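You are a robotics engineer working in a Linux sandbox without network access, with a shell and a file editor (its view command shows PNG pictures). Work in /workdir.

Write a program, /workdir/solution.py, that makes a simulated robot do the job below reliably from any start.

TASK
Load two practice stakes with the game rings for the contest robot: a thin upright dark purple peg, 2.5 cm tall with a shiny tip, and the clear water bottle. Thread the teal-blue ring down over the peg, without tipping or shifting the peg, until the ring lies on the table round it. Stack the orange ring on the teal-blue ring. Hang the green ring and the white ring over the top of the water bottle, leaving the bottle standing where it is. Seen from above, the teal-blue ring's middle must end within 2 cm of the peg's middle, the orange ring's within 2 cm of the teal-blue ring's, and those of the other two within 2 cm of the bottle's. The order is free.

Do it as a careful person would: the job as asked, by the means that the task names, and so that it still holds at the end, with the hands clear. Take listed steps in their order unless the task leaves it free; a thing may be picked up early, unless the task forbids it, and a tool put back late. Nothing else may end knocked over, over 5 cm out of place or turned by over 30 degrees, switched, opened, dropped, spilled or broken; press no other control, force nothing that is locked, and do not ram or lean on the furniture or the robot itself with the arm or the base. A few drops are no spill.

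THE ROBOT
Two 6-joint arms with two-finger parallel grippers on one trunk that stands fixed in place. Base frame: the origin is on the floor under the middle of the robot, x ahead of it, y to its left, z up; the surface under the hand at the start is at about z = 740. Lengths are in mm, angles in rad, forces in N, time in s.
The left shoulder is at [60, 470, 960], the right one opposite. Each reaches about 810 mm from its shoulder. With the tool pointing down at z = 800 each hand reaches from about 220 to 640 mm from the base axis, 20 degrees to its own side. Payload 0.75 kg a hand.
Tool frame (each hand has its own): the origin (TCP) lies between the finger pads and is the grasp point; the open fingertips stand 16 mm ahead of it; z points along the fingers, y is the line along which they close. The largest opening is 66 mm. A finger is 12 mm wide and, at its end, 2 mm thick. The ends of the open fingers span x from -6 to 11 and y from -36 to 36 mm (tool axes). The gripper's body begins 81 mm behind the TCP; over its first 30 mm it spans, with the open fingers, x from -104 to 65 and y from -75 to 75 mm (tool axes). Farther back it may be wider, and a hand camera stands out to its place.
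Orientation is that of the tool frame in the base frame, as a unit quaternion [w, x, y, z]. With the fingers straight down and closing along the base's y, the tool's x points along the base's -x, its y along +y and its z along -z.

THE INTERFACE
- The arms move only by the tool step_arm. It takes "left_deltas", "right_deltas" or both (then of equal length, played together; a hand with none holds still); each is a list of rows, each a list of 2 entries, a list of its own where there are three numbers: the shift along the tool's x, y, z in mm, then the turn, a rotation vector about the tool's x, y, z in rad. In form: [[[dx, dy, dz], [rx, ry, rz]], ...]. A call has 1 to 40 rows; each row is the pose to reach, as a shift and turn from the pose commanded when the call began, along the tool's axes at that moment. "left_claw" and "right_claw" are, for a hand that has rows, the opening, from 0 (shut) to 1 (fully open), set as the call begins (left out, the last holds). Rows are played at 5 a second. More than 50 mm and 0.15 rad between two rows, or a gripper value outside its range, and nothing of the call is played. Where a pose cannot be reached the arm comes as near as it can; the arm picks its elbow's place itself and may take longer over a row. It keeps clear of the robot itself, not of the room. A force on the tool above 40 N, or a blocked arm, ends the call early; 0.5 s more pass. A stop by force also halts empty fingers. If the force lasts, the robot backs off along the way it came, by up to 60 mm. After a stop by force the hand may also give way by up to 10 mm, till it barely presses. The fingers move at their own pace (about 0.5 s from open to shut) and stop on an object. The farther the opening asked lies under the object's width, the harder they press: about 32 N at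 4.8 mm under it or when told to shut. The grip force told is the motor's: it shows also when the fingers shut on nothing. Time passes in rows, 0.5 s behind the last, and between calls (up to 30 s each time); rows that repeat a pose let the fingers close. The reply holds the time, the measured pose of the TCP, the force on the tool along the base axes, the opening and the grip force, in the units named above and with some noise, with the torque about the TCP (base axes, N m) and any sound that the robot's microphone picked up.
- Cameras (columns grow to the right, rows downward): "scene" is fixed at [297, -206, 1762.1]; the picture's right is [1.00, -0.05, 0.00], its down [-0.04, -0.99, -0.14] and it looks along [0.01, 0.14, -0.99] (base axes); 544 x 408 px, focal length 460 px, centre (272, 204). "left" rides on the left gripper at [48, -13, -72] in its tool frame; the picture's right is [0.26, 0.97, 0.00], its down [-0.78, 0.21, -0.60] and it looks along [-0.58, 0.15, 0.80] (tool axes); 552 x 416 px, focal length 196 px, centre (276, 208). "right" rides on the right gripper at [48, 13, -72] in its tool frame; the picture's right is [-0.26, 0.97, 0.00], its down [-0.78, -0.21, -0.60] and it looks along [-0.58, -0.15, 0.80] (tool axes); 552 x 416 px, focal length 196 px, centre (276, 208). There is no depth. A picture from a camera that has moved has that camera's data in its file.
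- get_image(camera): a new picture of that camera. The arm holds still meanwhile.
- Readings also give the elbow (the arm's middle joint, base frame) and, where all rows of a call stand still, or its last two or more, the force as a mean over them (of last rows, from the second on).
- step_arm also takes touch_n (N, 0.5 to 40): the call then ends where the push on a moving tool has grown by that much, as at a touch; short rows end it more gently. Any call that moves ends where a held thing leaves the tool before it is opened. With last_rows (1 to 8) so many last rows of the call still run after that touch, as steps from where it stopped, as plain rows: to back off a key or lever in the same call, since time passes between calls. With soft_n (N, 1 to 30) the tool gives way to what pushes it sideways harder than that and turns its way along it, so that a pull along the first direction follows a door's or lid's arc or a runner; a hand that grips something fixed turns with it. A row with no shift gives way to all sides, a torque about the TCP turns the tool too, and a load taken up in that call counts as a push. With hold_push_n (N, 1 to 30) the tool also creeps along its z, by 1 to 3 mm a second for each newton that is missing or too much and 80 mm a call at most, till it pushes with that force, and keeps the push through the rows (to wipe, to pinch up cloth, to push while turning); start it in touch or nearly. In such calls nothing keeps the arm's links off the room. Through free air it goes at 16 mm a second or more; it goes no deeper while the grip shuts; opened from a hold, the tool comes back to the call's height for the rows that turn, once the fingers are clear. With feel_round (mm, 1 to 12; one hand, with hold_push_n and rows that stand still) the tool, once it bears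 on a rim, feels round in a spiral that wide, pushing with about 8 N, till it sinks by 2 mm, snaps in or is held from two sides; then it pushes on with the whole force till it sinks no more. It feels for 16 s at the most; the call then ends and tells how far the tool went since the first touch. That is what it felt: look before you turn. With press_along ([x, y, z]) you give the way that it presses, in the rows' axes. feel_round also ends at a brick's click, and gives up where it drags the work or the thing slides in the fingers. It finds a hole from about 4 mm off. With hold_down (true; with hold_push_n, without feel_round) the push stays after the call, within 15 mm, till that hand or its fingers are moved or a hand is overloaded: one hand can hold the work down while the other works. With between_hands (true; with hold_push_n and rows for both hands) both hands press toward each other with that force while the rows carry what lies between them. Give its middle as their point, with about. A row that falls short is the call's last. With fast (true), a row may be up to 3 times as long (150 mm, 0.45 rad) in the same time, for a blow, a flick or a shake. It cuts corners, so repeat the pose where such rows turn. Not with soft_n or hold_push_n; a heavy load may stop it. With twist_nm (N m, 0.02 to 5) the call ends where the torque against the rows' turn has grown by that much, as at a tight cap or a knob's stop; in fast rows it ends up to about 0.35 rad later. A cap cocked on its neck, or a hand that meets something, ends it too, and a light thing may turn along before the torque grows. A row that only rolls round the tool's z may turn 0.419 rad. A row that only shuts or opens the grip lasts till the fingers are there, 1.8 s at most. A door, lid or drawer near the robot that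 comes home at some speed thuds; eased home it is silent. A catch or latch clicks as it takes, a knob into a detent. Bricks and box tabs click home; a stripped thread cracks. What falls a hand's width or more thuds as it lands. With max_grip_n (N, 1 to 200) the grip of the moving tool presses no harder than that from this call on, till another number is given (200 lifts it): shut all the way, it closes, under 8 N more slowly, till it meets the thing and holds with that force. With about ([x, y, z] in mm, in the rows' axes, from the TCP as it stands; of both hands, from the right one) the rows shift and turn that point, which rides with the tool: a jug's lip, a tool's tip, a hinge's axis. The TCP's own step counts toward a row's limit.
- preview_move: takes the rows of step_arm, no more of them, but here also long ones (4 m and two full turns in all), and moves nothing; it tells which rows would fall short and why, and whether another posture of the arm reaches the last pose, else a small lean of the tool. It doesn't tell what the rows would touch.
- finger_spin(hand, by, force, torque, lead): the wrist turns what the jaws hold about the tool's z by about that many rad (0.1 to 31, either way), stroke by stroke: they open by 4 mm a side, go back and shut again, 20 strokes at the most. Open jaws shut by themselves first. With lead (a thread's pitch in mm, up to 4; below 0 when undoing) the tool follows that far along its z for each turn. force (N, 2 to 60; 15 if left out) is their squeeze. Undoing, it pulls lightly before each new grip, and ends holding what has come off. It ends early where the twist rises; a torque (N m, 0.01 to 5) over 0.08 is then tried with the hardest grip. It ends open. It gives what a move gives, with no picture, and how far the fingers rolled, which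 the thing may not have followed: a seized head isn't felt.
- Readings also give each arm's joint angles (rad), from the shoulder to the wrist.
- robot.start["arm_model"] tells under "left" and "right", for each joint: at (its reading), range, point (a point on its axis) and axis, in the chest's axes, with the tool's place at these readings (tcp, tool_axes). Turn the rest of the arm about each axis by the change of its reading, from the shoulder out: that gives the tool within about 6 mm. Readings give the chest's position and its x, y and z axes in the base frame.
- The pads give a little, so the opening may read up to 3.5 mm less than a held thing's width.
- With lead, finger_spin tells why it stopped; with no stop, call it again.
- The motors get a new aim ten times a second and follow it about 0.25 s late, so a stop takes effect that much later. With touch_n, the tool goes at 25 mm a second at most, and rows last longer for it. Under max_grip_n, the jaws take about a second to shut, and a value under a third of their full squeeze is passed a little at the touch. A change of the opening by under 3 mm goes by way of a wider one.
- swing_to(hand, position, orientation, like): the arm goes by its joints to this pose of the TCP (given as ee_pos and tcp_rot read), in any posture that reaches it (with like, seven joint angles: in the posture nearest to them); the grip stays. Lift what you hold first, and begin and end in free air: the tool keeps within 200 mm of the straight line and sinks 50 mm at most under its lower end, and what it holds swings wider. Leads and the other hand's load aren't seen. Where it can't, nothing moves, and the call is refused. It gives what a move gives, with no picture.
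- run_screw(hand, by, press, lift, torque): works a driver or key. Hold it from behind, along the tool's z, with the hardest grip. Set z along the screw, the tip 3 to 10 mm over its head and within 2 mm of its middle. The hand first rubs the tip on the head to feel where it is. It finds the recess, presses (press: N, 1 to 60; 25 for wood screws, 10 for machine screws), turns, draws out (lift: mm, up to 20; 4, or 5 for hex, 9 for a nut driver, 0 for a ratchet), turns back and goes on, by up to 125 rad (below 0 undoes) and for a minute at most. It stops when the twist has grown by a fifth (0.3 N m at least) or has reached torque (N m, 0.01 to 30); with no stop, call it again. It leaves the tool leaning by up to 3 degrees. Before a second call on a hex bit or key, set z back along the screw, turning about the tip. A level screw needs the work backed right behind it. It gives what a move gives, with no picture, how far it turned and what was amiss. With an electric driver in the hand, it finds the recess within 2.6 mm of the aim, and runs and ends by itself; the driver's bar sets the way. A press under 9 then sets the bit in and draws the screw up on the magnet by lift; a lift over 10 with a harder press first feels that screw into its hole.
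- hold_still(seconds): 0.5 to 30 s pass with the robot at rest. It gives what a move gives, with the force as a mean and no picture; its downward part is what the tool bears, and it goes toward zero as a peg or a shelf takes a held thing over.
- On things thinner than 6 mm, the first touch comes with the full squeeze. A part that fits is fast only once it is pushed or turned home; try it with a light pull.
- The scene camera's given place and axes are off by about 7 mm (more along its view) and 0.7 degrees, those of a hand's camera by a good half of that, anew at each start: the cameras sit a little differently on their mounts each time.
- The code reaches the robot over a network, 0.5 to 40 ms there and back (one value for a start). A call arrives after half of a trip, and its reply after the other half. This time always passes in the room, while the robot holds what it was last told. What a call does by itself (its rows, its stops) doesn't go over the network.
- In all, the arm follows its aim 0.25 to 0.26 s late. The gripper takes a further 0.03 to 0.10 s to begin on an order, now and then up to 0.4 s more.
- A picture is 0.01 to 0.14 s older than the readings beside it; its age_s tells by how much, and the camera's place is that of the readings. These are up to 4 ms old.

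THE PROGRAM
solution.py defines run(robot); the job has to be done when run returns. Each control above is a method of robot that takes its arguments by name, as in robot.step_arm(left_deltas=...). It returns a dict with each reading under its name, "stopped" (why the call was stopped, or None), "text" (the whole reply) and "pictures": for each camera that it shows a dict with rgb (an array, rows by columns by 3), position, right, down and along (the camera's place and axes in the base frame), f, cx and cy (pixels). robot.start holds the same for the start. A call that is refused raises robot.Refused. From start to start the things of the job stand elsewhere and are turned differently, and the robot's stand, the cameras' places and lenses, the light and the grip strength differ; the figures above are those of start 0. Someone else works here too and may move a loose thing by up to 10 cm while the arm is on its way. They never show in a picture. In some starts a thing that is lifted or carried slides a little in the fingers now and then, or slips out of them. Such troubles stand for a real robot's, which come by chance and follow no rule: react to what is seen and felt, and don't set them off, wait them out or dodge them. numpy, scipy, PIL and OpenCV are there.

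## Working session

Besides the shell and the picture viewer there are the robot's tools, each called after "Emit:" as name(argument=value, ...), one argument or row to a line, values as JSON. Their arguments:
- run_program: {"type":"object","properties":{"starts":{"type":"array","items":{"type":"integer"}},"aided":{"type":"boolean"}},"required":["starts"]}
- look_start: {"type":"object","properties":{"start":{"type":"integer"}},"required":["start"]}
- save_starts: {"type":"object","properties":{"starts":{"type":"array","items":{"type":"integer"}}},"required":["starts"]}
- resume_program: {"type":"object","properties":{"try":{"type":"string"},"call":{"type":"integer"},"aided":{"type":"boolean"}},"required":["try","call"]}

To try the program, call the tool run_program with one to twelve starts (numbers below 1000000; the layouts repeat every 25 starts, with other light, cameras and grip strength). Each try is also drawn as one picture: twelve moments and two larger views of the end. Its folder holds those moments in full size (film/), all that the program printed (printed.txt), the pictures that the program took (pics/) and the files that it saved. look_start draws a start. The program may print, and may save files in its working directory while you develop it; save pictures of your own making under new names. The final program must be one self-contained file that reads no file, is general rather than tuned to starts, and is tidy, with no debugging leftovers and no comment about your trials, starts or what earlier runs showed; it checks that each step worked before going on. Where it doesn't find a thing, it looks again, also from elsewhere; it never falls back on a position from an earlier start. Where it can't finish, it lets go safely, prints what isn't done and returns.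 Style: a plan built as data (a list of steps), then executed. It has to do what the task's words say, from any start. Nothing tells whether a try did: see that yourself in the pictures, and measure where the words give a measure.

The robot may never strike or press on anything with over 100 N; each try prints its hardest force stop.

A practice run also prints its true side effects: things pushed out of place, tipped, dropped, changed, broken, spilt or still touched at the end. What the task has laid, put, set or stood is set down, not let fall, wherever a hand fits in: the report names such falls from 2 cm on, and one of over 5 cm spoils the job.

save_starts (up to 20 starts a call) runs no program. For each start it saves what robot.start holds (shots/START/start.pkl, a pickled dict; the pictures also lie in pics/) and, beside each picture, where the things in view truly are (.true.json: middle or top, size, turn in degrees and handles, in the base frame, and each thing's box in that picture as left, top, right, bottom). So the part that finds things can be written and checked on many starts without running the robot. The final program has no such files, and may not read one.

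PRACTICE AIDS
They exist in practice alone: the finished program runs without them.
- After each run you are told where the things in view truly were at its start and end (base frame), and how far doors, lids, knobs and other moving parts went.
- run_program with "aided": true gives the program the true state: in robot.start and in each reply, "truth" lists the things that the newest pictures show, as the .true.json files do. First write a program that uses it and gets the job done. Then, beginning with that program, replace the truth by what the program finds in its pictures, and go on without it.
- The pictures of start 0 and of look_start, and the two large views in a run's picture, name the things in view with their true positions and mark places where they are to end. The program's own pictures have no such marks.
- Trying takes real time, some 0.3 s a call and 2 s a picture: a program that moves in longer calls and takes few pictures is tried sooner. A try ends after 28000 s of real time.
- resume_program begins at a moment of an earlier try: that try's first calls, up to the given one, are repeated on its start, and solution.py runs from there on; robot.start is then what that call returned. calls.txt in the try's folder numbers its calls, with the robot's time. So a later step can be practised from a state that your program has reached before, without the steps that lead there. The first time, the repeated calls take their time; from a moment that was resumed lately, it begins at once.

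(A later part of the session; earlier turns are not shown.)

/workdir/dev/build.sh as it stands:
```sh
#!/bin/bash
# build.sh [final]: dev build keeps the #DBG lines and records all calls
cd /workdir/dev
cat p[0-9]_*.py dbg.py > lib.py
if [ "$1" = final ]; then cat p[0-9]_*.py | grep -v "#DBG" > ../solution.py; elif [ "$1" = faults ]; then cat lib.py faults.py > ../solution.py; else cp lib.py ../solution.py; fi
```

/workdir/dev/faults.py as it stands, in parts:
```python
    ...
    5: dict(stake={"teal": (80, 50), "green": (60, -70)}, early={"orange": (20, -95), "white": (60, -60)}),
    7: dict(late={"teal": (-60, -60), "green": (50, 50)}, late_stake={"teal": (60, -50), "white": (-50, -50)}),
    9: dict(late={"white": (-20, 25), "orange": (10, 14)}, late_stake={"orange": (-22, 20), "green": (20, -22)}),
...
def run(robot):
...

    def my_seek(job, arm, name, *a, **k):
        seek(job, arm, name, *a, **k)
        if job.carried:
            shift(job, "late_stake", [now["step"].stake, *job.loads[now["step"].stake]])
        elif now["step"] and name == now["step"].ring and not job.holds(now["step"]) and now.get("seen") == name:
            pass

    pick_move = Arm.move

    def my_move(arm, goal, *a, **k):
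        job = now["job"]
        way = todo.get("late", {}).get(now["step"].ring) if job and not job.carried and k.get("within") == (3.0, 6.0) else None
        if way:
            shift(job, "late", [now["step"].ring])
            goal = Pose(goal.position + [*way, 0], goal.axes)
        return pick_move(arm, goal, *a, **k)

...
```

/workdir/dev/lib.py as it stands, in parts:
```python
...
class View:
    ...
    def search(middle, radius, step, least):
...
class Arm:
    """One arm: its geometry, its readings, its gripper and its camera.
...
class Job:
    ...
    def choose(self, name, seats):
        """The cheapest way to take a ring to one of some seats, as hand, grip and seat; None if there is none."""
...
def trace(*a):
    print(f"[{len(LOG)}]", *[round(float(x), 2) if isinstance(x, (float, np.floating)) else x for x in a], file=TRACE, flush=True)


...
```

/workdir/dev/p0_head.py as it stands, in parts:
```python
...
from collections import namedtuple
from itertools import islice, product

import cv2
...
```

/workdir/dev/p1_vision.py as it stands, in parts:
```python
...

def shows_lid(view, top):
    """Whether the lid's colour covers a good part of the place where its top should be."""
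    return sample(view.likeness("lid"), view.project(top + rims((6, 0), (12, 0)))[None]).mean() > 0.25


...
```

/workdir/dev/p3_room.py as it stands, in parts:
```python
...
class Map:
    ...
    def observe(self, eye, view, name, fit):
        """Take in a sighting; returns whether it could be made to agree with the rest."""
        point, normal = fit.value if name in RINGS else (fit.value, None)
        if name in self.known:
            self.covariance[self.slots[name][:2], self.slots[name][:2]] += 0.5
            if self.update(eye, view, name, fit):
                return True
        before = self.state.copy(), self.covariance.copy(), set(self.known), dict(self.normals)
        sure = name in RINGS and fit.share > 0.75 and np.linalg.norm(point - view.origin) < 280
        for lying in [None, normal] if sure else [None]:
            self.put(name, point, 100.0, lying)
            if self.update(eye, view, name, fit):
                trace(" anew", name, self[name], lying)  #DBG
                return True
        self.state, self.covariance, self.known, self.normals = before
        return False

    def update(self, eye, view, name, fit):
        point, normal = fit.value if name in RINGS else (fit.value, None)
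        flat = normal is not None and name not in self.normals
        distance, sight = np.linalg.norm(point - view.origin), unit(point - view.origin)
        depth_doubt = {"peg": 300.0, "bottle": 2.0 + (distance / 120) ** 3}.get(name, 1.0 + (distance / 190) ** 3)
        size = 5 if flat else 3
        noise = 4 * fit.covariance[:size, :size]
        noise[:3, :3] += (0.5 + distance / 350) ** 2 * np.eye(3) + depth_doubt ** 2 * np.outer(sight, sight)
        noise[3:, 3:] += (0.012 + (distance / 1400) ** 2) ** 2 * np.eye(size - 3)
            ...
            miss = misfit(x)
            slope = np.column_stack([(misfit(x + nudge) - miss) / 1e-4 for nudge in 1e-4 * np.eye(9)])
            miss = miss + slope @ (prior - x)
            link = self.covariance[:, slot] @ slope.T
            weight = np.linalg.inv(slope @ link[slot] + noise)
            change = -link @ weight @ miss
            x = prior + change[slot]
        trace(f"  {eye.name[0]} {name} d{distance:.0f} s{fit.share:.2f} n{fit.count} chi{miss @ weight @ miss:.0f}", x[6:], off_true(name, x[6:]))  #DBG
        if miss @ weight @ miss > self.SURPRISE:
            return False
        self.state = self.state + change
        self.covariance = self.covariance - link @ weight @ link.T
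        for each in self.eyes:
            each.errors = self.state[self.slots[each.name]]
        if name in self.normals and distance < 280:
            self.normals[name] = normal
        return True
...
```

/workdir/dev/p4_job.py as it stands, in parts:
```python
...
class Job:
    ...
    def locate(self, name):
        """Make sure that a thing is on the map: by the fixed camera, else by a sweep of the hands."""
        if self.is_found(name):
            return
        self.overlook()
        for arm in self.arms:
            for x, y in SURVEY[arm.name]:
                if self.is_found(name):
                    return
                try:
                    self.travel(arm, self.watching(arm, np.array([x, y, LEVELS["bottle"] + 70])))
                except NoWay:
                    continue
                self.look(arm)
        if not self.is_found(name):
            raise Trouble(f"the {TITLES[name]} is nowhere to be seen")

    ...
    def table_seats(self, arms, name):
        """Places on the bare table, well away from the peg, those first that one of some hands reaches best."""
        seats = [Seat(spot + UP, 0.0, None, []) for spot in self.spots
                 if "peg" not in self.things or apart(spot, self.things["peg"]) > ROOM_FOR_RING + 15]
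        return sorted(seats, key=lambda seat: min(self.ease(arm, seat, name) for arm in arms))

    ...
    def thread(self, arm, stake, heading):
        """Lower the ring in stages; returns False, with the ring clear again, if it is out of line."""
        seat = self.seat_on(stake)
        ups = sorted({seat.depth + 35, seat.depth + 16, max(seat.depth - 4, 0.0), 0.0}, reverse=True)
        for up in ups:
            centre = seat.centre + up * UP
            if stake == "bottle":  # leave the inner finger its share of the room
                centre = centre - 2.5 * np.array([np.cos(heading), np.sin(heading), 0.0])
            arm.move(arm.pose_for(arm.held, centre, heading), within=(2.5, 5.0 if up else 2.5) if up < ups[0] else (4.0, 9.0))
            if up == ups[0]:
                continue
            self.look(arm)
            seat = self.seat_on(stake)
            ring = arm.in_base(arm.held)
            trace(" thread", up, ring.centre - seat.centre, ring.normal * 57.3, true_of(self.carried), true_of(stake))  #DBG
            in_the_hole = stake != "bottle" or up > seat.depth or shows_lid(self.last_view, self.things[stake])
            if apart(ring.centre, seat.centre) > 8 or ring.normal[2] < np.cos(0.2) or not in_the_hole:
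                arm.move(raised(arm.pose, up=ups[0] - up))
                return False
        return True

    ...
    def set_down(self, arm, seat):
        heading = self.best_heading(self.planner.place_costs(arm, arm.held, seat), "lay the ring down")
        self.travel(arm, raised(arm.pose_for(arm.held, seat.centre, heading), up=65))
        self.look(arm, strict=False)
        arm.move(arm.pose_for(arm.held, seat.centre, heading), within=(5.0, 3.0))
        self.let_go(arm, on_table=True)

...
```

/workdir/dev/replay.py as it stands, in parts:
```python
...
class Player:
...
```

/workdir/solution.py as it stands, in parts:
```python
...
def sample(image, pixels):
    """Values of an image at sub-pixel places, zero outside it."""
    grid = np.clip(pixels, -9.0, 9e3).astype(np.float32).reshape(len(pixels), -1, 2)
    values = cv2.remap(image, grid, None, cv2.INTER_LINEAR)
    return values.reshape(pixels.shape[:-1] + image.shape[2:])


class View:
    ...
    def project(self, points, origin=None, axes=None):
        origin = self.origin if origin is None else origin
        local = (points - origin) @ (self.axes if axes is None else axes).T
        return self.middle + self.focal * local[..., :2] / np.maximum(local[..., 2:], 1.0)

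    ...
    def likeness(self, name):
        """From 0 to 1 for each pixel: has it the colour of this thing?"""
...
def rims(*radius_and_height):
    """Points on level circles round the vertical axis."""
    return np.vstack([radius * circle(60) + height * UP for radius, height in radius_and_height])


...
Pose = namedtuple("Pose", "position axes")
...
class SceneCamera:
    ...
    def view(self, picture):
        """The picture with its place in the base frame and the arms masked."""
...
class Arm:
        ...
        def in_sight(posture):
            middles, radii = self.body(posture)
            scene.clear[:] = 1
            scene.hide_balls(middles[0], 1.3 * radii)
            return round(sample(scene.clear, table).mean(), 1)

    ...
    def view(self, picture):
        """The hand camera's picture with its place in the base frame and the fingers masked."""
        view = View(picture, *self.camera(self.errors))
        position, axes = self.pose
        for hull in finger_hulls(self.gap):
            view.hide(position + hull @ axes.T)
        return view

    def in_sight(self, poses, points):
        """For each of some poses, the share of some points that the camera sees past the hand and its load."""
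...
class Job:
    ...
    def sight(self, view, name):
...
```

```bash
cd /workdir && cat dev/show.py; cat dev/replay.py; python3 dev/show.py 012_start101 94 96 99 104 2>&1 | tail -3
```

```text
import sys,pickle,numpy as np,cv2
run=sys.argv[1]; start,LOG=pickle.load(open(f'/workdir/runs/{run}/log.pkl','rb'))
ims=[]
for i in map(int,sys.argv[2:]):
    if i==0: pic=start['pictures']['scene']
    else:
        j=i-1
        while LOG[j][0]!='get_image': j+=1
        pic=LOG[j][2]['pictures'][LOG[j][1]['camera']]; i=j+1
    im=np.zeros((416,552,3),np.uint8); r=pic['rgb']; im[:r.shape[0],:r.shape[1]]=r
    cv2.putText(im,str(i),(4,16),0,.55,(255,0,0),2); ims.append(im)
while len(ims)%3: ims.append(ims[0]*0)
cv2.imwrite('/workdir/dev/h.png',np.vstack([np.hstack(ims[i:i+3]) for i in range(0,len(ims),3)])[...,::-1])
"""Re-run the program's perception on a logged run: yields (index, job) by feeding logged replies."""
import sys,pickle; sys.path.insert(0,'/workdir/dev')
import numpy as np, importlib.util
class Stop(Exception): pass
class Player:
    class Refused(Exception): pass
    def __init__(s,run,upto):
        s.start,s.LOG=pickle.load(open(f'/workdir/runs/{run}/log.pkl','rb')); s.i=0; s.upto=upto
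    def __getattr__(s,k):
        def call(**kw):
            if s.i>=s.upto: raise Stop()
            kk,kw2,r=s.LOG[s.i]; s.i+=1
            assert kk==k,(s.i,kk,k)
            return r
        return call
def views(run,upto):
    """Runs the run's own solution.py against its log; returns what each look saw."""
    import os; os.chdir('/tmp')
    spec=importlib.util.spec_from_file_location('sol',f'/workdir/runs/{run}/solution.py'); m=importlib.util.module_from_spec(spec); spec.loader.exec_module(m)
    m.trace=lambda *a:None; m.off_true=lambda *a:''; P=Player(run,upto); out={}
    orig=m.Job.sight
    def sight(self,view,name):
        e=out.setdefault(P.i,dict(pic=P.LOG[P.i-1][2]['pictures'][P.LOG[P.i-1][1]['camera']] if P.i else None,truth=P.LOG[P.i-1][2].get('truth') if P.i else None))
        e[name]=dict(origin=view.origin.copy(),axes=view.axes.copy(),clear=view.clear.astype(bool),place=self.things[name].copy() if name in self.things else None)
        return orig(self,view,name)
    m.Job.sight=sight
    try: (m._run if hasattr(m,'_run') else m.run)(P)
    except Stop: pass
    return out
if __name__=='__main__':
    out=views(sys.argv[1],int(sys.argv[2])); pickle.dump(out,open(f'/workdir/dev/looks_{sys.argv[1]}.pkl','wb')); print(sorted(out))
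```

View /workdir/dev/h.png

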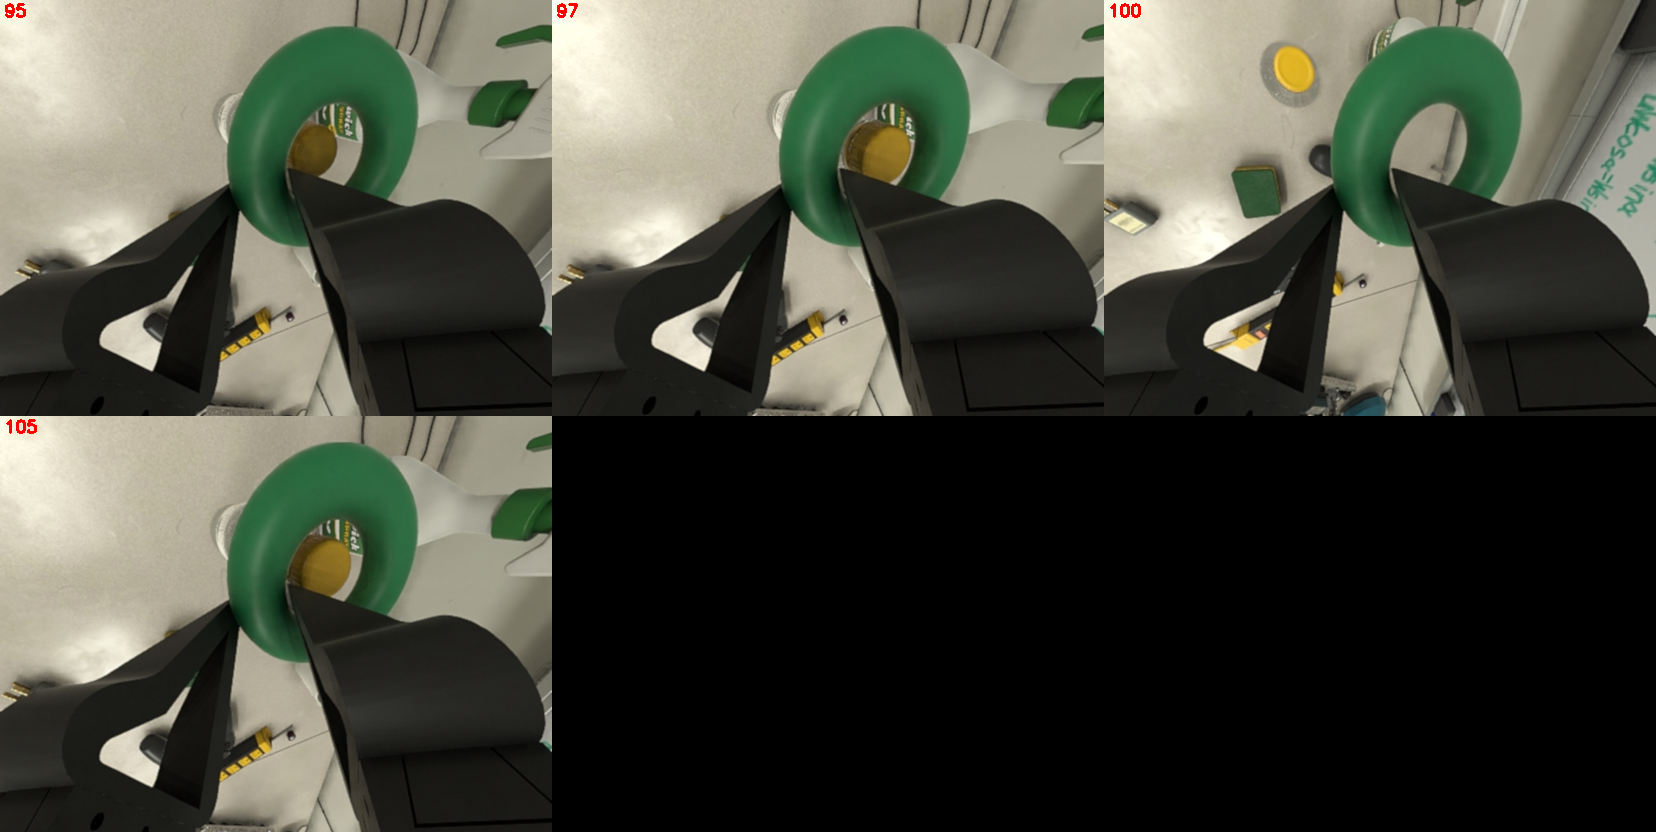

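```bash
cd /workdir && cat > dev/t_part.py <<'E'
import re,glob,numpy as np,sys
def vec(s): return np.array([float(x) for x in s.split()])
rows=[]
for d in sorted(sum((glob.glob(f'/workdir/runs/{p}*') for p in sys.argv[1:]),[])):
    held=None; last=None
    for l in open(d+'/trace.txt'):
        i=int(l[1:l.index(']')])
        if 'STEP' in l: held=last=None
        m=re.search(r'off \[([-\d\. e]+)\]',l)
        if ' held ' in l and m: held=(i,vec(m[1]))
        k=re.search(r'bottle d(\d+) s([\d.]+) n(\d+) chi(\d+)',l)
        if k and m and held and held[0]==i:
            rel=(vec(m[1])-held[1])[:2]
            if last is not None and int(k[1])<135: rows.append((int(k[3]),int(k[4]),np.linalg.norm(last),np.linalg.norm(rel),int(k[1])))
            last=rel
R=np.array(rows)
for lo,hi in ((0,17),(17,20),(20,24),(24,30),(30,50)):
    s=R[(R[:,0]>=lo)&(R[:,0]<hi)]
    if len(s): print(lo,hi,len(s),'chi mean/max',s[:,1].mean().round(1),s[:,1].max(),'before',s[:,2].mean().round(1),s[:,2].max().round(1),'after',s[:,3].mean().round(1),s[:,3].max().round(1))
E
python3 dev/t_part.py 009 010 011 012
```

```text
0 17 37 chi mean/max 2.8 32.0 before 1.3 3.2 after 1.3 12.9
17 20 39 chi mean/max 1.2 21.0 before 1.4 5.9 after 1.1 3.9
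20 24 1 chi mean/max 0.0 0.0 before 2.1 2.1 after 1.6 1.6
```

```bash
cd /workdir && python3 - <<'E'
import re
def sub(f,a,b):
    s=open(f).read(); assert s.count(a)==1,(f,a,s.count(a)); open(f,'w').write(s.replace(a,b))
# partial lid fits may refine the place, but not overrule it
sub('dev/p3_room.py','''        if name in self.known:
            self.covariance[self.slots[name][:2], self.slots[name][:2]] += 0.5
            if self.update(eye, view, name, fit):
                return True
        before =''','''        glimpse = name == "bottle" and fit.count < 24
        if name in self.known:
            self.covariance[self.slots[name][:2], self.slots[name][:2]] += 0.5
            agrees = self.update(eye, view, name, fit, self.SURPRISE / 3 if glimpse else self.SURPRISE)
            if agrees or glimpse:
                return agrees
        before =''')
sub('dev/p3_room.py','''            if self.update(eye, view, name, fit):
                trace(" anew"''','''            if self.update(eye, view, name, fit, self.SURPRISE):
                trace(" anew"''')
sub('dev/p3_room.py','def update(self, eye, view, name, fit):','def update(self, eye, view, name, fit, limit):')
sub('dev/p3_room.py','if miss @ weight @ miss > self.SURPRISE:','if miss @ weight @ miss > limit:')
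sub('dev/p3_room.py','''"""Take in a sighting; returns whether it could be made to agree with the rest."""''','''"""Take in a sighting; returns whether it could be made to agree with the rest.

        A glimpse of a part of the lid may refine the bottle's place, but not overrule it.
        """''')
E
cat > dev/t_lidshare.py <<'E'
"""At each threading station on the bottle: share of lid colour at its place vs. the share expected in sight."""
import sys,os,glob,importlib.util,numpy as np
sys.path.insert(0,'/workdir/dev'); from replay import Player,Stop
from multiprocessing import Pool
def one(run):
    os.chdir('/tmp')
    spec=importlib.util.spec_from_file_location('sol',f'/workdir/runs/{run}/solution.py'); m=importlib.util.module_from_spec(spec); spec.loader.exec_module(m)
    m.trace=lambda *a:None; m.off_true=lambda *a:''; P=Player(run,10**6); out=[]
    look=m.Job.look
    def my(self,eye,*a,**k):
        r=look(self,eye,*a,**k)
        if sys._getframe(1).f_code.co_name=='thread' and sys._getframe(1).f_locals['stake']=='bottle':
            L=sys._getframe(1).f_locals; v=self.last_view; pts=self.things['bottle']+m.rims((6,0),(12,0))
            p=eye.pose
            out.append((run,self.carried,round(L['up']-L['seat'].depth),round(float(m.sample(v.likeness('lid'),v.project(pts)[None]).mean()),2),round(float(eye.in_sight(m.Pose(p.position[None],p.axes[None]),pts)[0]),2),'bottle' in r))
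        return r
    m.Job.look=my
    try: m._run(P)
    except (Stop,AssertionError,IndexError) as e: out.append((run,'ERR',0,0,0,0))
    return out
if __name__=='__main__':
    runs=[os.path.basename(d) for p in sys.argv[1:] for d in sorted(glob.glob(f'/workdir/runs/{p}*'))]
    R=sum(Pool(os.cpu_count()).map(one,runs),[])
    for up in sorted({r[2] for r in R},reverse=True):
        s=[r for r in R if r[2]==up]
        print(up,len(s),[(r[3],r[4],int(r[5])) for r in sorted(s,key=lambda r:r[3]-r[4])][:40 if up>0 else 6])
E
nproc; time python3 dev/t_lidshare.py 010 011 2>&1 | grep -v "^All" | cut -c1-900
```

```text
2
16 34 [(1.0, 0.97, 1), (1.0, 0.96, 1), (0.89, 0.85, 1), (1.0, 0.96, 1), (1.0, 0.95, 1), (1.0, 0.94, 1), (1.0, 0.94, 1), (1.0, 0.94, 0), (1.0, 0.94, 1), (1.0, 0.94, 1), (0.92, 0.86, 1), (1.0, 0.93, 1), (1.0, 0.93, 1), (0.95, 0.88, 1), (1.0, 0.92, 1), (1.0, 0.92, 0), (0.99, 0.91, 1), (1.0, 0.92, 1), (1.0, 0.92, 1), (0.98, 0.9, 1), (0.98, 0.9, 1), (0.95, 0.87, 1), (0.98, 0.89, 1), (1.0, 0.91, 1), (1.0, 0.9, 1), (0.98, 0.88, 1), (1.0, 0.9, 1), (0.9, 0.8, 1), (1.0, 0.89, 1), (1.0, 0.89, 1), (1.0, 0.89, 1), (1.0, 0.87, 1), (1.0, 0.86, 1), (0.99, 0.84, 1)]
-4 34 [(0.9, 0.84, 0), (0.92, 0.85, 0), (0.93, 0.86, 0), (0.98, 0.85, 0), (0.94, 0.8, 0), (0.99, 0.85, 0)]
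-30 3 [(0.86, 0.0, 0), (0.86, 0.0, 0), (0.87, 0.0, 0)]
-31 9 [(0.65, 0.07, 1), (0.67, 0.08, 1), (0.78, 0.14, 1), (0.75, 0.1, 1), (0.76, 0.09, 1), (0.76, 0.0, 0)]
-32 4 [(0.63, 0.23, 1), (0.72, 0.0, 0), (0.85, 0.09, 1), (0.84, 0.02, 0)]
-33 1 [(0.86, 0.1, 1)]
-47 17 [(0.44, 0.32, 0), (0.56, 0.42, 0), (0.53, 0.38, 0), (0.46, 0.31, 0), (0.47, 0.31, 0), (0.47, 0.31, 0)]
real	1m10.625s
user	2m13.883s
sys	0m2.644s
```

```bash
cd /workdir && python3 - <<'E'
def sub(f,a,b):
    s=open(f).read(); assert s.count(a)==1,(f,a,s.count(a)); open(f,'w').write(s.replace(a,b))
sub('dev/p1_vision.py','''def shows_lid(view, top):
    """Whether the lid's colour covers a good part of the place where its top should be."""
    return sample(view.likeness("lid"), view.project(top + rims((6, 0), (12, 0)))[None]).mean() > 0.25
''','''def lid_share(view, top):
    """The share of the place where the lid's top should be that has the lid's colour."""
    return sample(view.likeness("lid"), view.project(top + rims((6, 0), (12, 0)))[None]).mean()
''')
sub('dev/p4_job.py','''            in_the_hole = stake != "bottle" or up > seat.depth or shows_lid(self.last_view, self.things[stake])
''','''            least = 0.6 if up > seat.depth - 10 else 0.25  # lower down, the inner finger covers part of the lid
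            in_the_hole = stake != "bottle" or lid_share(self.last_view, self.things[stake]) > least
''')
sub('dev/p4_job.py','''        for arm in self.arms:
            for seat in self.table_seats([arm], self.carried)[:1] if arm.held else []:
                self.set_down(arm, seat)
''','''        for arm in self.arms:
            for seat in self.table_seats([arm], self.carried)[:8] if arm.held else []:
                with suppress(NoWay):
                    return self.set_down(arm, seat)
''')
sub('dev/p0_head.py','from itertools import islice, product\n','from contextlib import suppress\nfrom itertools import islice, product\n')
E
dev/build.sh && python3 -c "import ast;ast.parse(open('solution.py').read())" && echo ok
```

```text
ok
```

Emit:
run_program(
  starts=[20000,20101,20202,20303,20404,20505,20606,20707],
)

```text
start 20000: the program ran to its end; ended at 192 s after 113 calls; force stops 0; side effects: none; picture: runs/013_start20000/film.png
truly, at the start (base frame, mm): game ring middle [436.0, 226.0, 753.0], turned 7.0 degrees; side table top [560.0, 20.0, 740.0], turned -90.0 degrees; game ring middle [262.0, 257.0, 753.0], turned -99.0 degrees; game ring middle [296.0, -331.0, 753.0], turned -67.0 degrees; water bottle middle [506.0, -6.0, 846.0], turned 116.0 degrees; game ring middle [328.0, -61.0, 753.0], turned 70.0 degrees; stepped spacer stack middle [343.0, 112.0, 752.0], turned -90.0 degrees; lid middle [506.0, -6.0, 950.0], turned 116.0 degrees
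truly, at the end (base frame, mm): game ring middle [342.0, 111.0, 753.0], turned 130.0 degrees; side table top [560.0, 20.0, 740.0], turned -90.0 degrees; game ring middle [342.0, 112.0, 779.0], turned -35.0 degrees; game ring middle [506.0, -6.0, 895.0], turned 131.0 degrees; water bottle middle [506.0, -6.0, 846.0], turned 116.0 degrees; game ring middle [505.0, -4.0, 921.0], turned 88.0 degrees; stepped spacer stack middle [343.0, 112.0, 752.0], turned -90.0 degrees; outlet tester middle [296.0, -491.0, 753.0], turned -60.0 degrees; build log middle [400.0, 480.0, 746.0], turned -90.0 degrees; sponge middle [450.0, -389.0, 756.0]; lift stick middle [426.0, -713.0, 797.0], turned to -0.0 degrees (shut -24.0, open 24.0)
truly, parts that move: lift stick turns from -24 (shut) to 24 (open) degrees: -0 at the start, -0 to -0 on the way, -0 at the end; desk lamp switch slides from 0 (shut) to 2 (open) mm: -0 at the start, -0 to -0 on the way, -0 at the end; surface cleaner trigger turns from 0 (shut) to 20 (open) degrees: -0 at the start, -0 to -0 on the way, -0 at the end
All four rings are on their stakes.

start 20101: the program ran to its end; ended at 206 s after 113 calls; force stops 0; side effects: none; picture: runs/013_start20101/film.png
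truly, at the start (base frame, mm): game ring middle [393.0, 306.0, 753.0], turned -134.0 degrees; side table top [560.0, 20.0, 740.0], turned -90.0 degrees; game ring middle [312.0, 103.0, 753.0], turned 154.0 degrees; game ring middle [383.0, -273.0, 753.0], turned 69.0 degrees; water bottle middle [567.0, -284.0, 846.0], turned 134.0 degrees; game ring middle [328.0, -96.0, 753.0], turned 105.0 degrees; stepped spacer stack middle [517.0, -32.0, 752.0], turned -90.0 degrees; lid middle [567.0, -284.0, 950.0], turned 134.0 degrees; surface cleaner trigger middle [730.0, -211.0, 965.0], turned to -0.0 degrees (shut 0.0, open 20.0)
truly, at the end (base frame, mm): game ring middle [516.0, -33.0, 753.0], turned 25.0 degrees; side table top [560.0, 20.0, 740.0], turned -90.0 degrees; game ring middle [517.0, -34.0, 779.0], turned 124.0 degrees; game ring middle [567.0, -284.0, 895.0], turned -121.0 degrees; water bottle middle [567.0, -284.0, 846.0], turned 134.0 degrees; game ring middle [566.0, -286.0, 921.0], turned -40.0 degrees; stepped spacer stack middle [517.0, -32.0, 752.0], turned -90.0 degrees; lid middle [567.0, -284.0, 950.0], turned 134.0 degrees; outlet tester middle [296.0, -491.0, 753.0], turned -60.0 degrees; build log middle [400.0, 480.0, 746.0], turned -90.0 degrees; sponge middle [488.0, -470.0, 756.0]; lift stick middle [426.0, -713.0, 797.0], turned to -0.0 degrees (shut -24.0, open 24.0)
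truly, parts that move: surface cleaner trigger turns from 0 (shut) to 20 (open) degrees: -0 at the start, -0 to -0 on the way, -0 at the end; vice jaw slides from 0 (shut) to 80 (open) mm: 0 at the start, 0 to 0 on the way, 0 at the end; lift stick turns from -24 (shut) to 24 (open) degrees: -0 at the start, -0 to -0 on the way, -0 at the end
All four rings are on their stakes.

start 20202: the program ran to its end; ended at 204 s after 113 calls; force stops 0; side effects: none; picture: runs/013_start20202/film.png
truly, at the start (base frame, mm): game ring middle [469.0, 300.0, 753.0], turned -85.0 degrees; side table top [560.0, 70.0, 740.0], turned -90.0 degrees; game ring middle [275.0, 266.0, 753.0], turned -50.0 degrees; game ring middle [276.0, -302.0, 753.0], turned -98.0 degrees; water bottle middle [601.0, -182.0, 846.0], turned 35.0 degrees; game ring middle [358.0, -103.0, 753.0], turned 5.0 degrees; stepped spacer stack middle [488.0, 78.0, 752.0], turned -90.0 degrees; lid middle [601.0, -182.0, 950.0], turned 35.0 degrees
truly, at the end (base frame, mm): game ring middle [488.0, 77.0, 753.0], turned 125.0 degrees; side table top [560.0, 70.0, 740.0], turned -90.0 degrees; game ring middle [487.0, 77.0, 779.0], turned 130.0 degrees; game ring middle [600.0, -182.0, 897.0], turned 69.0 degrees; water bottle middle [601.0, -182.0, 846.0], turned 35.0 degrees; game ring middle [600.0, -183.0, 924.0], turned -151.0 degrees; stepped spacer stack middle [488.0, 78.0, 752.0], turned -90.0 degrees; outlet tester middle [296.0, -441.0, 753.0], turned -60.0 degrees; sponge middle [450.0, -450.0, 756.0]; build log middle [400.0, 530.0, 746.0], turned -90.0 degrees; lift stick middle [426.0, -663.0, 797.0], turned to -0.0 degrees (shut -24.0, open 24.0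)
truly, parts that move: lift stick turns from -24 (shut) to 24 (open) degrees: -0 at the start, -0 to -0 on the way, -0 at the end; drive stick turns from -24 (shut) to 24 (open) degrees: 0 at the start, 0 to 0 on the way, 0 at the end; surface cleaner trigger turns from 0 (shut) to 20 (open) degrees: -0 at the start, -0 to -0 on the way, -0 at the end; desk lamp switch slides from 0 (shut) to 2 (open) mm: -0 at the start, -0 to -0 on the way, -0 at the end
All four rings are on their stakes.

start 20303: the program ran to its end; ended at 212 s after 114 calls; force stops 0; side effects: none; picture: runs/013_start20303/film.png
truly, at the start (base frame, mm): game ring middle [459.0, 184.0, 753.0], turned -69.0 degrees; side table top [560.0, 20.0, 740.0], turned -90.0 degrees; game ring middle [275.0, 126.0, 753.0], turned -152.0 degrees; game ring middle [291.0, -266.0, 753.0], turned -83.0 degrees; water bottle middle [606.0, -189.0, 846.0], turned 45.0 degrees; game ring middle [300.0, -61.0, 753.0], turned -30.0 degrees; stepped spacer stack middle [529.0, 81.0, 752.0], turned -90.0 degrees; lid middle [606.0, -189.0, 950.0], turned 44.0 degrees
truly, at the end (base frame, mm): game ring middle [530.0, 81.0, 753.0], turned -172.0 degrees; side table top [560.0, 20.0, 740.0], turned -90.0 degrees; game ring middle [531.0, 80.0, 779.0], turned 38.0 degrees; game ring middle [606.0, -189.0, 895.0], turned 59.0 degrees; water bottle middle [606.0, -189.0, 846.0], turned 44.0 degrees; game ring middle [604.0, -192.0, 921.0], turned -160.0 degrees; stepped spacer stack middle [529.0, 81.0, 752.0], turned -90.0 degrees; outlet tester middle [296.0, -491.0, 753.0], turned -60.0 degrees; build log middle [400.0, 480.0, 746.0], turned -90.0 degrees; sponge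 middle [490.0, -470.0, 756.0]; lift stick middle [426.0, -713.0, 797.0], turned to -0.0 degrees (shut -24.0, open 24.0)
truly, parts that move: vice jaw slides from 0 (shut) to 80 (open) mm: 0 at the start, 0 to 0 on the way, 0 at the end; lift stick turns from -24 (shut) to 24 (open) degrees: -0 at the start, -0 to -0 on the way, -0 at the end; surface cleaner trigger turns from 0 (shut) to 20 (open) degrees: -0 at the start, -0 to -0 on the way, -0 at the end; desk lamp switch slides from 0 (shut) to 2 (open) mm: -0 at the start, -0 to -0 on the way, -0 at the end
All four rings are on their stakes.

start 20404: the program ran to its end; ended at 224 s after 114 calls; force stops 0; side effects: none; picture: runs/013_start20404/film.png
truly, at the start (base frame, mm): game ring middle [436.0, 132.0, 753.0], turned 4.0 degrees; side table top [560.0, 70.0, 740.0], turned -90.0 degrees; game ring middle [249.0, 229.0, 753.0], turned 172.0 degrees; game ring middle [292.0, -315.0, 753.0], turned 104.0 degrees; water bottle middle [485.0, -301.0, 846.0], turned -132.0 degrees; game ring middle [368.0, -150.0, 753.0], turned -73.0 degrees; stepped spacer stack middle [525.0, 142.0, 752.0], turned -90.0 degrees; lid middle [485.0, -301.0, 950.0], turned -132.0 degrees
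truly, at the end (base frame, mm): game ring middle [527.0, 141.0, 753.0], turned -58.0 degrees; side table top [560.0, 70.0, 740.0], turned -90.0 degrees; game ring middle [526.0, 143.0, 779.0], turned -8.0 degrees; game ring middle [486.0, -301.0, 897.0], turned -95.0 degrees; water bottle middle [485.0, -301.0, 846.0], turned -132.0 degrees; game ring middle [484.0, -302.0, 923.0], turned 38.0 degrees; stepped spacer stack middle [525.0, 142.0, 752.0], turned -90.0 degrees; lid middle [485.0, -301.0, 950.0], turned -132.0 degrees; outlet tester middle [296.0, -441.0, 753.0], turned -60.0 degrees; lift stick middle [426.0, -663.0, 797.0], turned to -0.0 degrees (shut -24.0, open 24.0); sponge middle [450.0, -465.0, 756.0]; build log middle [400.0, 530.0, 746.0], turned -90.0 degrees
truly, parts that move: lift stick turns from -24 (shut) to 24 (open) degrees: -0 at the start, -0 to -0 on the way, -0 at the end; surface cleaner trigger turns from 0 (shut) to 20 (open) degrees: -0 at the start, -0 to -0 on the way, -0 at the end; desk lamp switch slides from 0 (shut) to 2 (open) mm: -0 at the start, -0 to -0 on the way, -0 at the end; drive stick turns from -24 (shut) to 24 (open) degrees: 0 at the start, 0 to 0 on the way, 0 at the end; conveyor button slides from 0 (shut) to 2 (open) mm: -0 at the start, -0 to -0 on the way, -0 at the end
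All four rings are on their stakes.

start 20505: the program ran to its end; ended at 176 s after 108 calls; force stops 0; side effects: none; picture: runs/013_start20505/film.png
truly, at the start (base frame, mm): game ring middle [461.0, 348.0, 753.0], turned 97.0 degrees; side table top [560.0, 70.0, 740.0], turned -90.0 degrees; game ring middle [269.0, 330.0, 753.0], turned 166.0 degrees; game ring middle [318.0, -311.0, 753.0], turned -159.0 degrees; water bottle middle [486.0, -5.0, 846.0], turned 18.0 degrees; game ring middle [303.0, -21.0, 753.0], turned -41.0 degrees; stepped spacer stack middle [335.0, 146.0, 752.0], turned -90.0 degrees; lid middle [486.0, -5.0, 950.0], turned 18.0 degrees; build log middle [400.0, 530.0, 746.0], turned -90.0 degrees
truly, at the end (base frame, mm): game ring middle [332.0, 145.0, 753.0], turned 68.0 degrees; side table top [560.0, 70.0, 740.0], turned -90.0 degrees; game ring middle [332.0, 144.0, 779.0], turned 126.0 degrees; game ring middle [486.0, -5.0, 895.0], turned 33.0 degrees; water bottle middle [486.0, -5.0, 846.0], turned 18.0 degrees; game ring middle [485.0, -7.0, 921.0], turned -81.0 degrees; stepped spacer stack middle [335.0, 146.0, 752.0], turned -90.0 degrees; outlet tester middle [296.0, -441.0, 753.0], turned -60.0 degrees; lift stick middle [426.0, -663.0, 797.0], turned to -0.0 degrees (shut -24.0, open 24.0); build log middle [400.0, 530.0, 746.0], turned -90.0 degrees; sponge middle [450.0, -328.0, 756.0]
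truly, parts that move: lift stick turns from -24 (shut) to 24 (open) degrees: -0 at the start, -0 to -0 on the way, -0 at the end; desk lamp switch slides from 0 (shut) to 2 (open) mm: -0 at the start, -0 to -0 on the way, -0 at the end; surface cleaner trigger turns from 0 (shut) to 20 (open) degrees: -0 at the start, -0 to -0 on the way, -0 at the end
All four rings are on their stakes.

start 20606: the program ran to its end; ended at 214 s after 114 calls; force stops 0; side effects: none; picture: runs/013_start20606/film.png
truly, at the start (base frame, mm): game ring middle [489.0, 210.0, 753.0], turned -175.0 degrees; side table top [610.0, 20.0, 740.0], turned -90.0 degrees; game ring middle [308.0, 293.0, 753.0], turned 5.0 degrees; game ring middle [352.0, -302.0, 753.0], turned -13.0 degrees; water bottle middle [460.0, -141.0, 846.0], turned -73.0 degrees; game ring middle [304.0, -108.0, 753.0], turned 174.0 degrees; stepped spacer stack middle [468.0, 57.0, 752.0], turned -90.0 degrees; lid middle [460.0, -141.0, 950.0], turned -73.0 degrees
truly, at the end (base frame, mm): game ring middle [469.0, 58.0, 753.0], turned 73.0 degrees; side table top [610.0, 20.0, 740.0], turned -90.0 degrees; game ring middle [469.0, 58.0, 779.0], turned -174.0 degrees; game ring middle [460.0, -142.0, 898.0], turned -135.0 degrees; water bottle middle [460.0, -141.0, 846.0], turned -73.0 degrees; game ring middle [458.0, -142.0, 924.0], turned -36.0 degrees; stepped spacer stack middle [468.0, 57.0, 752.0], turned -90.0 degrees; outlet tester middle [346.0, -491.0, 753.0], turned -60.0 degrees; lid middle [460.0, -141.0, 950.0], turned -73.0 degrees; vice jaw middle [240.0, 750.0, 810.0], slid to 0.0 (shut 0.0, open 80.0); build log middle [450.0, 480.0, 746.0], turned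 -90.0 degrees; sponge middle [500.0, -404.0, 756.0]
truly, parts that move: vice jaw slides from 0 (shut) to 80 (open) mm: 0 at the start, 0 to 0 on the way, 0 at the end; surface cleaner trigger turns from 0 (shut) to 20 (open) degrees: -0 at the start, -0 to -0 on the way, -0 at the end; lift stick turns from -24 (shut) to 24 (open) degrees: -0 at the start, -0 to -0 on the way, -0 at the end; drive stick turns from -24 (shut) to 24 (open) degrees: 0 at the start, 0 to 0 on the way, 0 at the end
All four rings are on their stakes.

start 20707: the program ran to its end; ended at 200 s after 115 calls; force stops 0; side effects: none; picture: runs/013_start20707/film.png
truly, at the start (base frame, mm): game ring middle [487.0, 309.0, 753.0], turned -95.0 degrees; side table top [560.0, 20.0, 740.0], turned -90.0 degrees; game ring middle [252.0, 218.0, 753.0], turned 102.0 degrees; game ring middle [420.0, -311.0, 753.0], turned 53.0 degrees; water bottle middle [507.0, -102.0, 846.0], turned -27.0 degrees; game ring middle [287.0, -101.0, 753.0], turned 18.0 degrees; stepped spacer stack middle [373.0, 68.0, 752.0], turned -90.0 degrees; lid middle [507.0, -102.0, 950.0], turned -27.0 degrees; build log middle [400.0, 480.0, 746.0], turned -90.0 degrees
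truly, at the end (base frame, mm): game ring middle [374.0, 65.0, 753.0], turned -157.0 degrees; side table top [560.0, 20.0, 740.0], turned -90.0 degrees; game ring middle [374.0, 65.0, 779.0], turned 12.0 degrees; game ring middle [507.0, -102.0, 895.0], turned -103.0 degrees; water bottle middle [507.0, -102.0, 846.0], turned -27.0 degrees; game ring middle [504.0, -103.0, 921.0], turned -145.0 degrees; stepped spacer stack middle [373.0, 68.0, 752.0], turned -90.0 degrees; outlet tester middle [296.0, -491.0, 753.0], turned -60.0 degrees; sponge middle [407.0, -470.0, 756.0]; build log middle [400.0, 480.0, 746.0], turned -90.0 degrees; vice jaw middle [190.0, 750.0, 810.0], slid to 0.0 (shut 0.0, open 80.0); lift stick middle [426.0, -713.0, 797.0], turned to -0.0 degrees (shut -24.0, open 24.0)
truly, parts that move: vice jaw slides from 0 (shut) to 80 (open) mm: 0 at the start, 0 to 0 on the way, 0 at the end; lift stick turns from -24 (shut) to 24 (open) degrees: -0 at the start, -0 to -0 on the way, -0 at the end; desk lamp switch slides from 0 (shut) to 2 (open) mm: -0 at the start, -0 to -0 on the way, -0 at the end; surface cleaner trigger turns from 0 (shut) to 20 (open) degrees: -0 at the start, -0 to -0 on the way, -0 at the end
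All four rings are on their stakes.
```

```bash
cd /workdir && python3 dev/audit.py 013 | cut -c1-300; python3 dev/audit.py 009 010 011 | grep -E "slide|anew|:T" | cut -c1-260
```

```text
013_start20000 clear 1 err 5.0 heldshare 0.84 thread 3.4 21:slide 3mm/4d, 46:slide 2mm/6d
013_start20101 clear 1 err 4.9 heldshare 0.78 thread 2.8 73:slide 2mm/4d, 100:slide 8mm/10d, 107:chi13 r bottle
013_start20202 clear 3 err 6.0 heldshare 0.76 thread 3.1 73:slide 2mm/6d, 105:chi36 r bottle
013_start20303 clear 3 err 5.1 heldshare 0.88 thread 3.8 
013_start20404 clear 0 err 6.1 heldshare 0.84 thread 2.7 74:slide 4mm/5d, 101:slide 3mm/8d
013_start20505 clear 3 err 5.0 heldshare 0.87 thread 3.7 47:slide 2mm/5d
013_start20606 clear 2 err 5.4 heldshare 0.88 thread 2.8 
013_start20707 clear 0 err 6.4 heldshare 0.81 thread 3.6 102:slide 3mm/5d
009_start4 clear 9 err 3.7 heldshare 0.76 thread 2.9 5:cost 50.0, 5:T, 8:cost 50.0, 8:T, 22:anew bottle, 78:cost 50.0, 78:T, 79:cost 50.0, 79:T, 81:cost 50.0, 81:T, 82:cost 50.0, 82:T
009_start6 clear 8 err 5.3 heldshare 0.77 thread 5.8 48:slide 3mm/7d, 106:chi21 r bottle
010_start13 clear 6 err 7.3 heldshare 0.78 thread 3.6 45:slide 3mm/4d
010_start4 clear 9 err 6.2 heldshare 0.78 thread 3.0 21:slide 5mm/5d, 51:slide 3mm/2d, 71:anew bottle
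010_start9 clear 7 err 5.3 heldshare 0.81 thread 3.3 70:chi149 r white, 70:anew white, 90:chi123 l white, 90:anew white
011_start2016 clear 8 err 7.6 heldshare 0.85 thread 6.9 48:slide 5mm/9d, 106:chi23 l bottle
011_start7023 clear 6 err 4.9 heldshare 0.84 thread 3.8 24:slide 2mm/4d
```

View /workdir/runs/013_start20606/film.png

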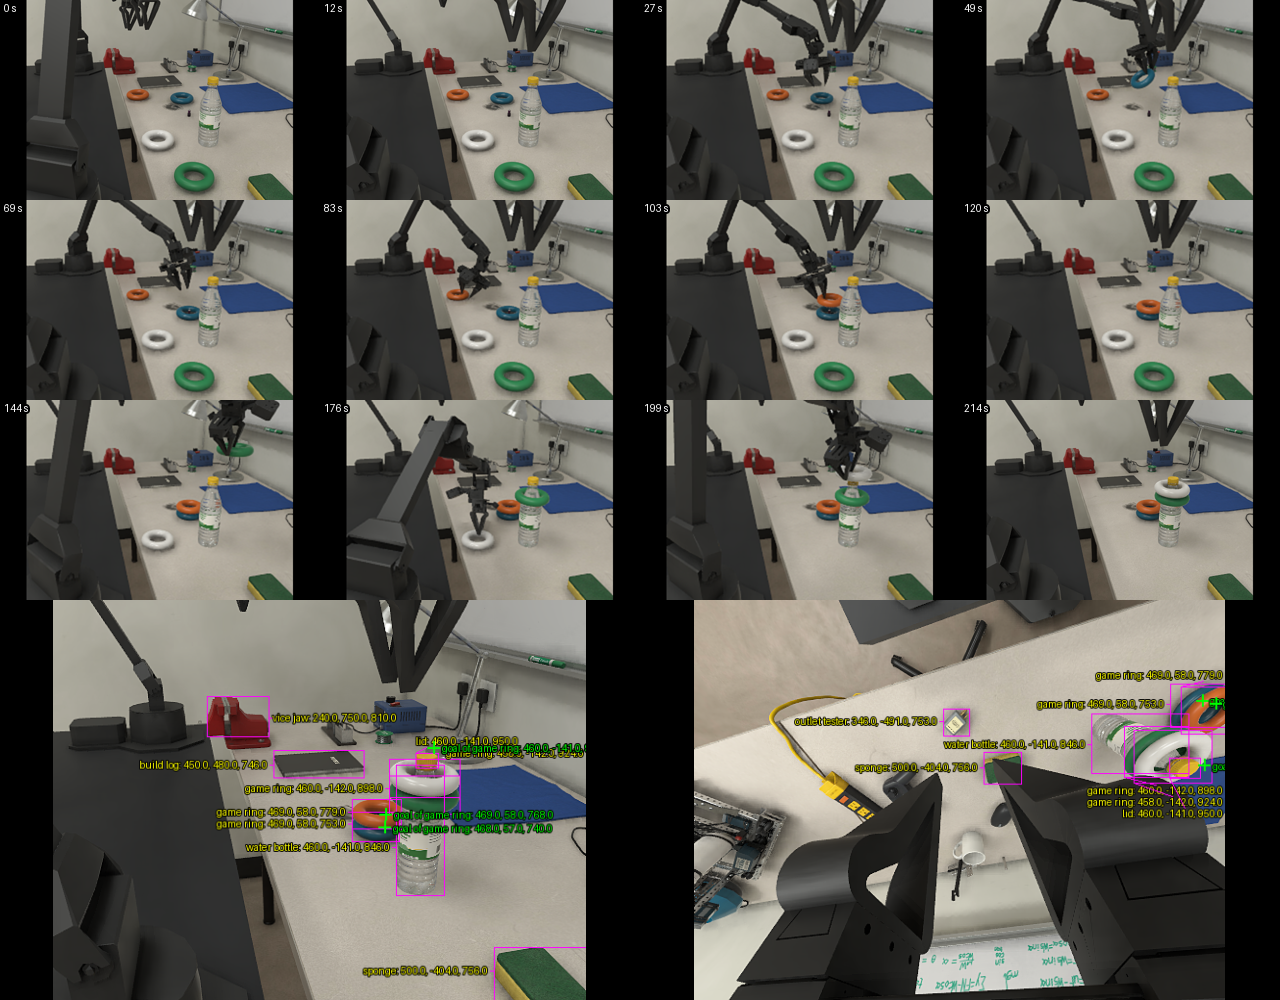

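```bash
cd /workdir && grep -E "white d" runs/010_start9/trace.txt | cut -c1-140 | sed -n '1,200p' | awk 'NR<4 || /\[(6[6-9]|7[0-2]|8[6-9]|9[0-2])\]/'; sed -n '/^\[9[6-9]\]/p;/^\[10[0-7]\]/p' runs/013_start20101/trace.txt | grep -E "held|thread|bottle d" | cut -c1-150; cat runs/013_start20101/printed.txt | head
```

```text
[0]   s white d1412 s1.00 n120 chi0 [356.6 117.2 752.7] 
[0]   l white d433 s0.98 n118 chi1 [367.2 106.2 752.7] 
[0]   r white d431 s0.99 n119 chi1 [366.6 103.6 752.7] 
[70]   r white d582 s0.91 n79 chi149 [352.8 106.2 754.6] off [-4.2  5.2  1.9]
[70]   r white d582 s0.91 n79 chi1 [473.7 266.6 752.7] off [116.7 165.6   0. ]
[90]   l white d307 s0.96 n112 chi123 [356.  110.2 754.6] off [-1.   9.2  1.9]
[90]   l white d307 s0.96 n112 chi0 [351.7 104.3 752.7] off [-5.3  3.3  0. ]
[97]  held 0.99 77 [ 3.2 34.3 26.3] [  0.5  23.2 -52.4]  gap 25.2
[100]  held 0.87 68 [ 2.6 30.2 33.4] [  0.6  32.  -47.5]  gap 24.7
[100]   r bottle d212 s1.00 n48 chi0 [ 561.1 -287.7  955.6] 
[103]  held 0.95 74 [ 2.6 30.2 33.4] [  0.7  32.3 -47.3]  gap 24.7
[103]   r bottle d126 s0.94 n15 chi0 [ 561.  -287.3  955.6] 
[103]  thread 48.01 [-2.6 -0.5 46.4] [ 0.1  0.2 57.3] None None
[105]  held 0.95 57 [ 2.6 30.3 33.5] [  0.7  32.3 -47.3]  gap 24.7
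[105]  thread 28.01 [-1.  -1.3 27.9] [ 0.2 -0.2 57.3] None None
[107]  held 0.97 58 [ 2.6 30.2 33.6] [  0.9  32.3 -47.3]  gap 24.7
[107]   r bottle d115 s0.95 n19 chi13 [ 563.2 -287.3  955.3] 
[107]  thread 0.0 [-2.1 -0.9  0.3] [-0.1  0.2 57.3] None None
All four rings are on their stakes.
```

```bash
cd /workdir && python3 - <<'E'
def sub(f,a,b):
    s=open(f).read(); assert s.count(a)==1,(f,a,s.count(a)); open(f,'w').write(s.replace(a,b))
sub('dev/faults.py','''    7: dict(late=''','''    4: dict(handover={"orange": 1, "white": 1}),
    6: dict(room={"all": 200}),
    7: dict(late=''')
sub('dev/faults.py','''    pick_move = Arm.move
''','''    choose = Job.choose

    def my_choose(job, name, seats):
        if todo.get("handover", {}).pop(name, None):
            trace("FAULT handover", name)
            return None
        return choose(job, name, seats)

    Job.choose = my_choose
    if "room" in todo:
        globals()["ROOM_FOR_RING"] = todo["room"]["all"]
    pick_move = Arm.move
''')
E
dev/build.sh faults
```

```text
(no output)
```

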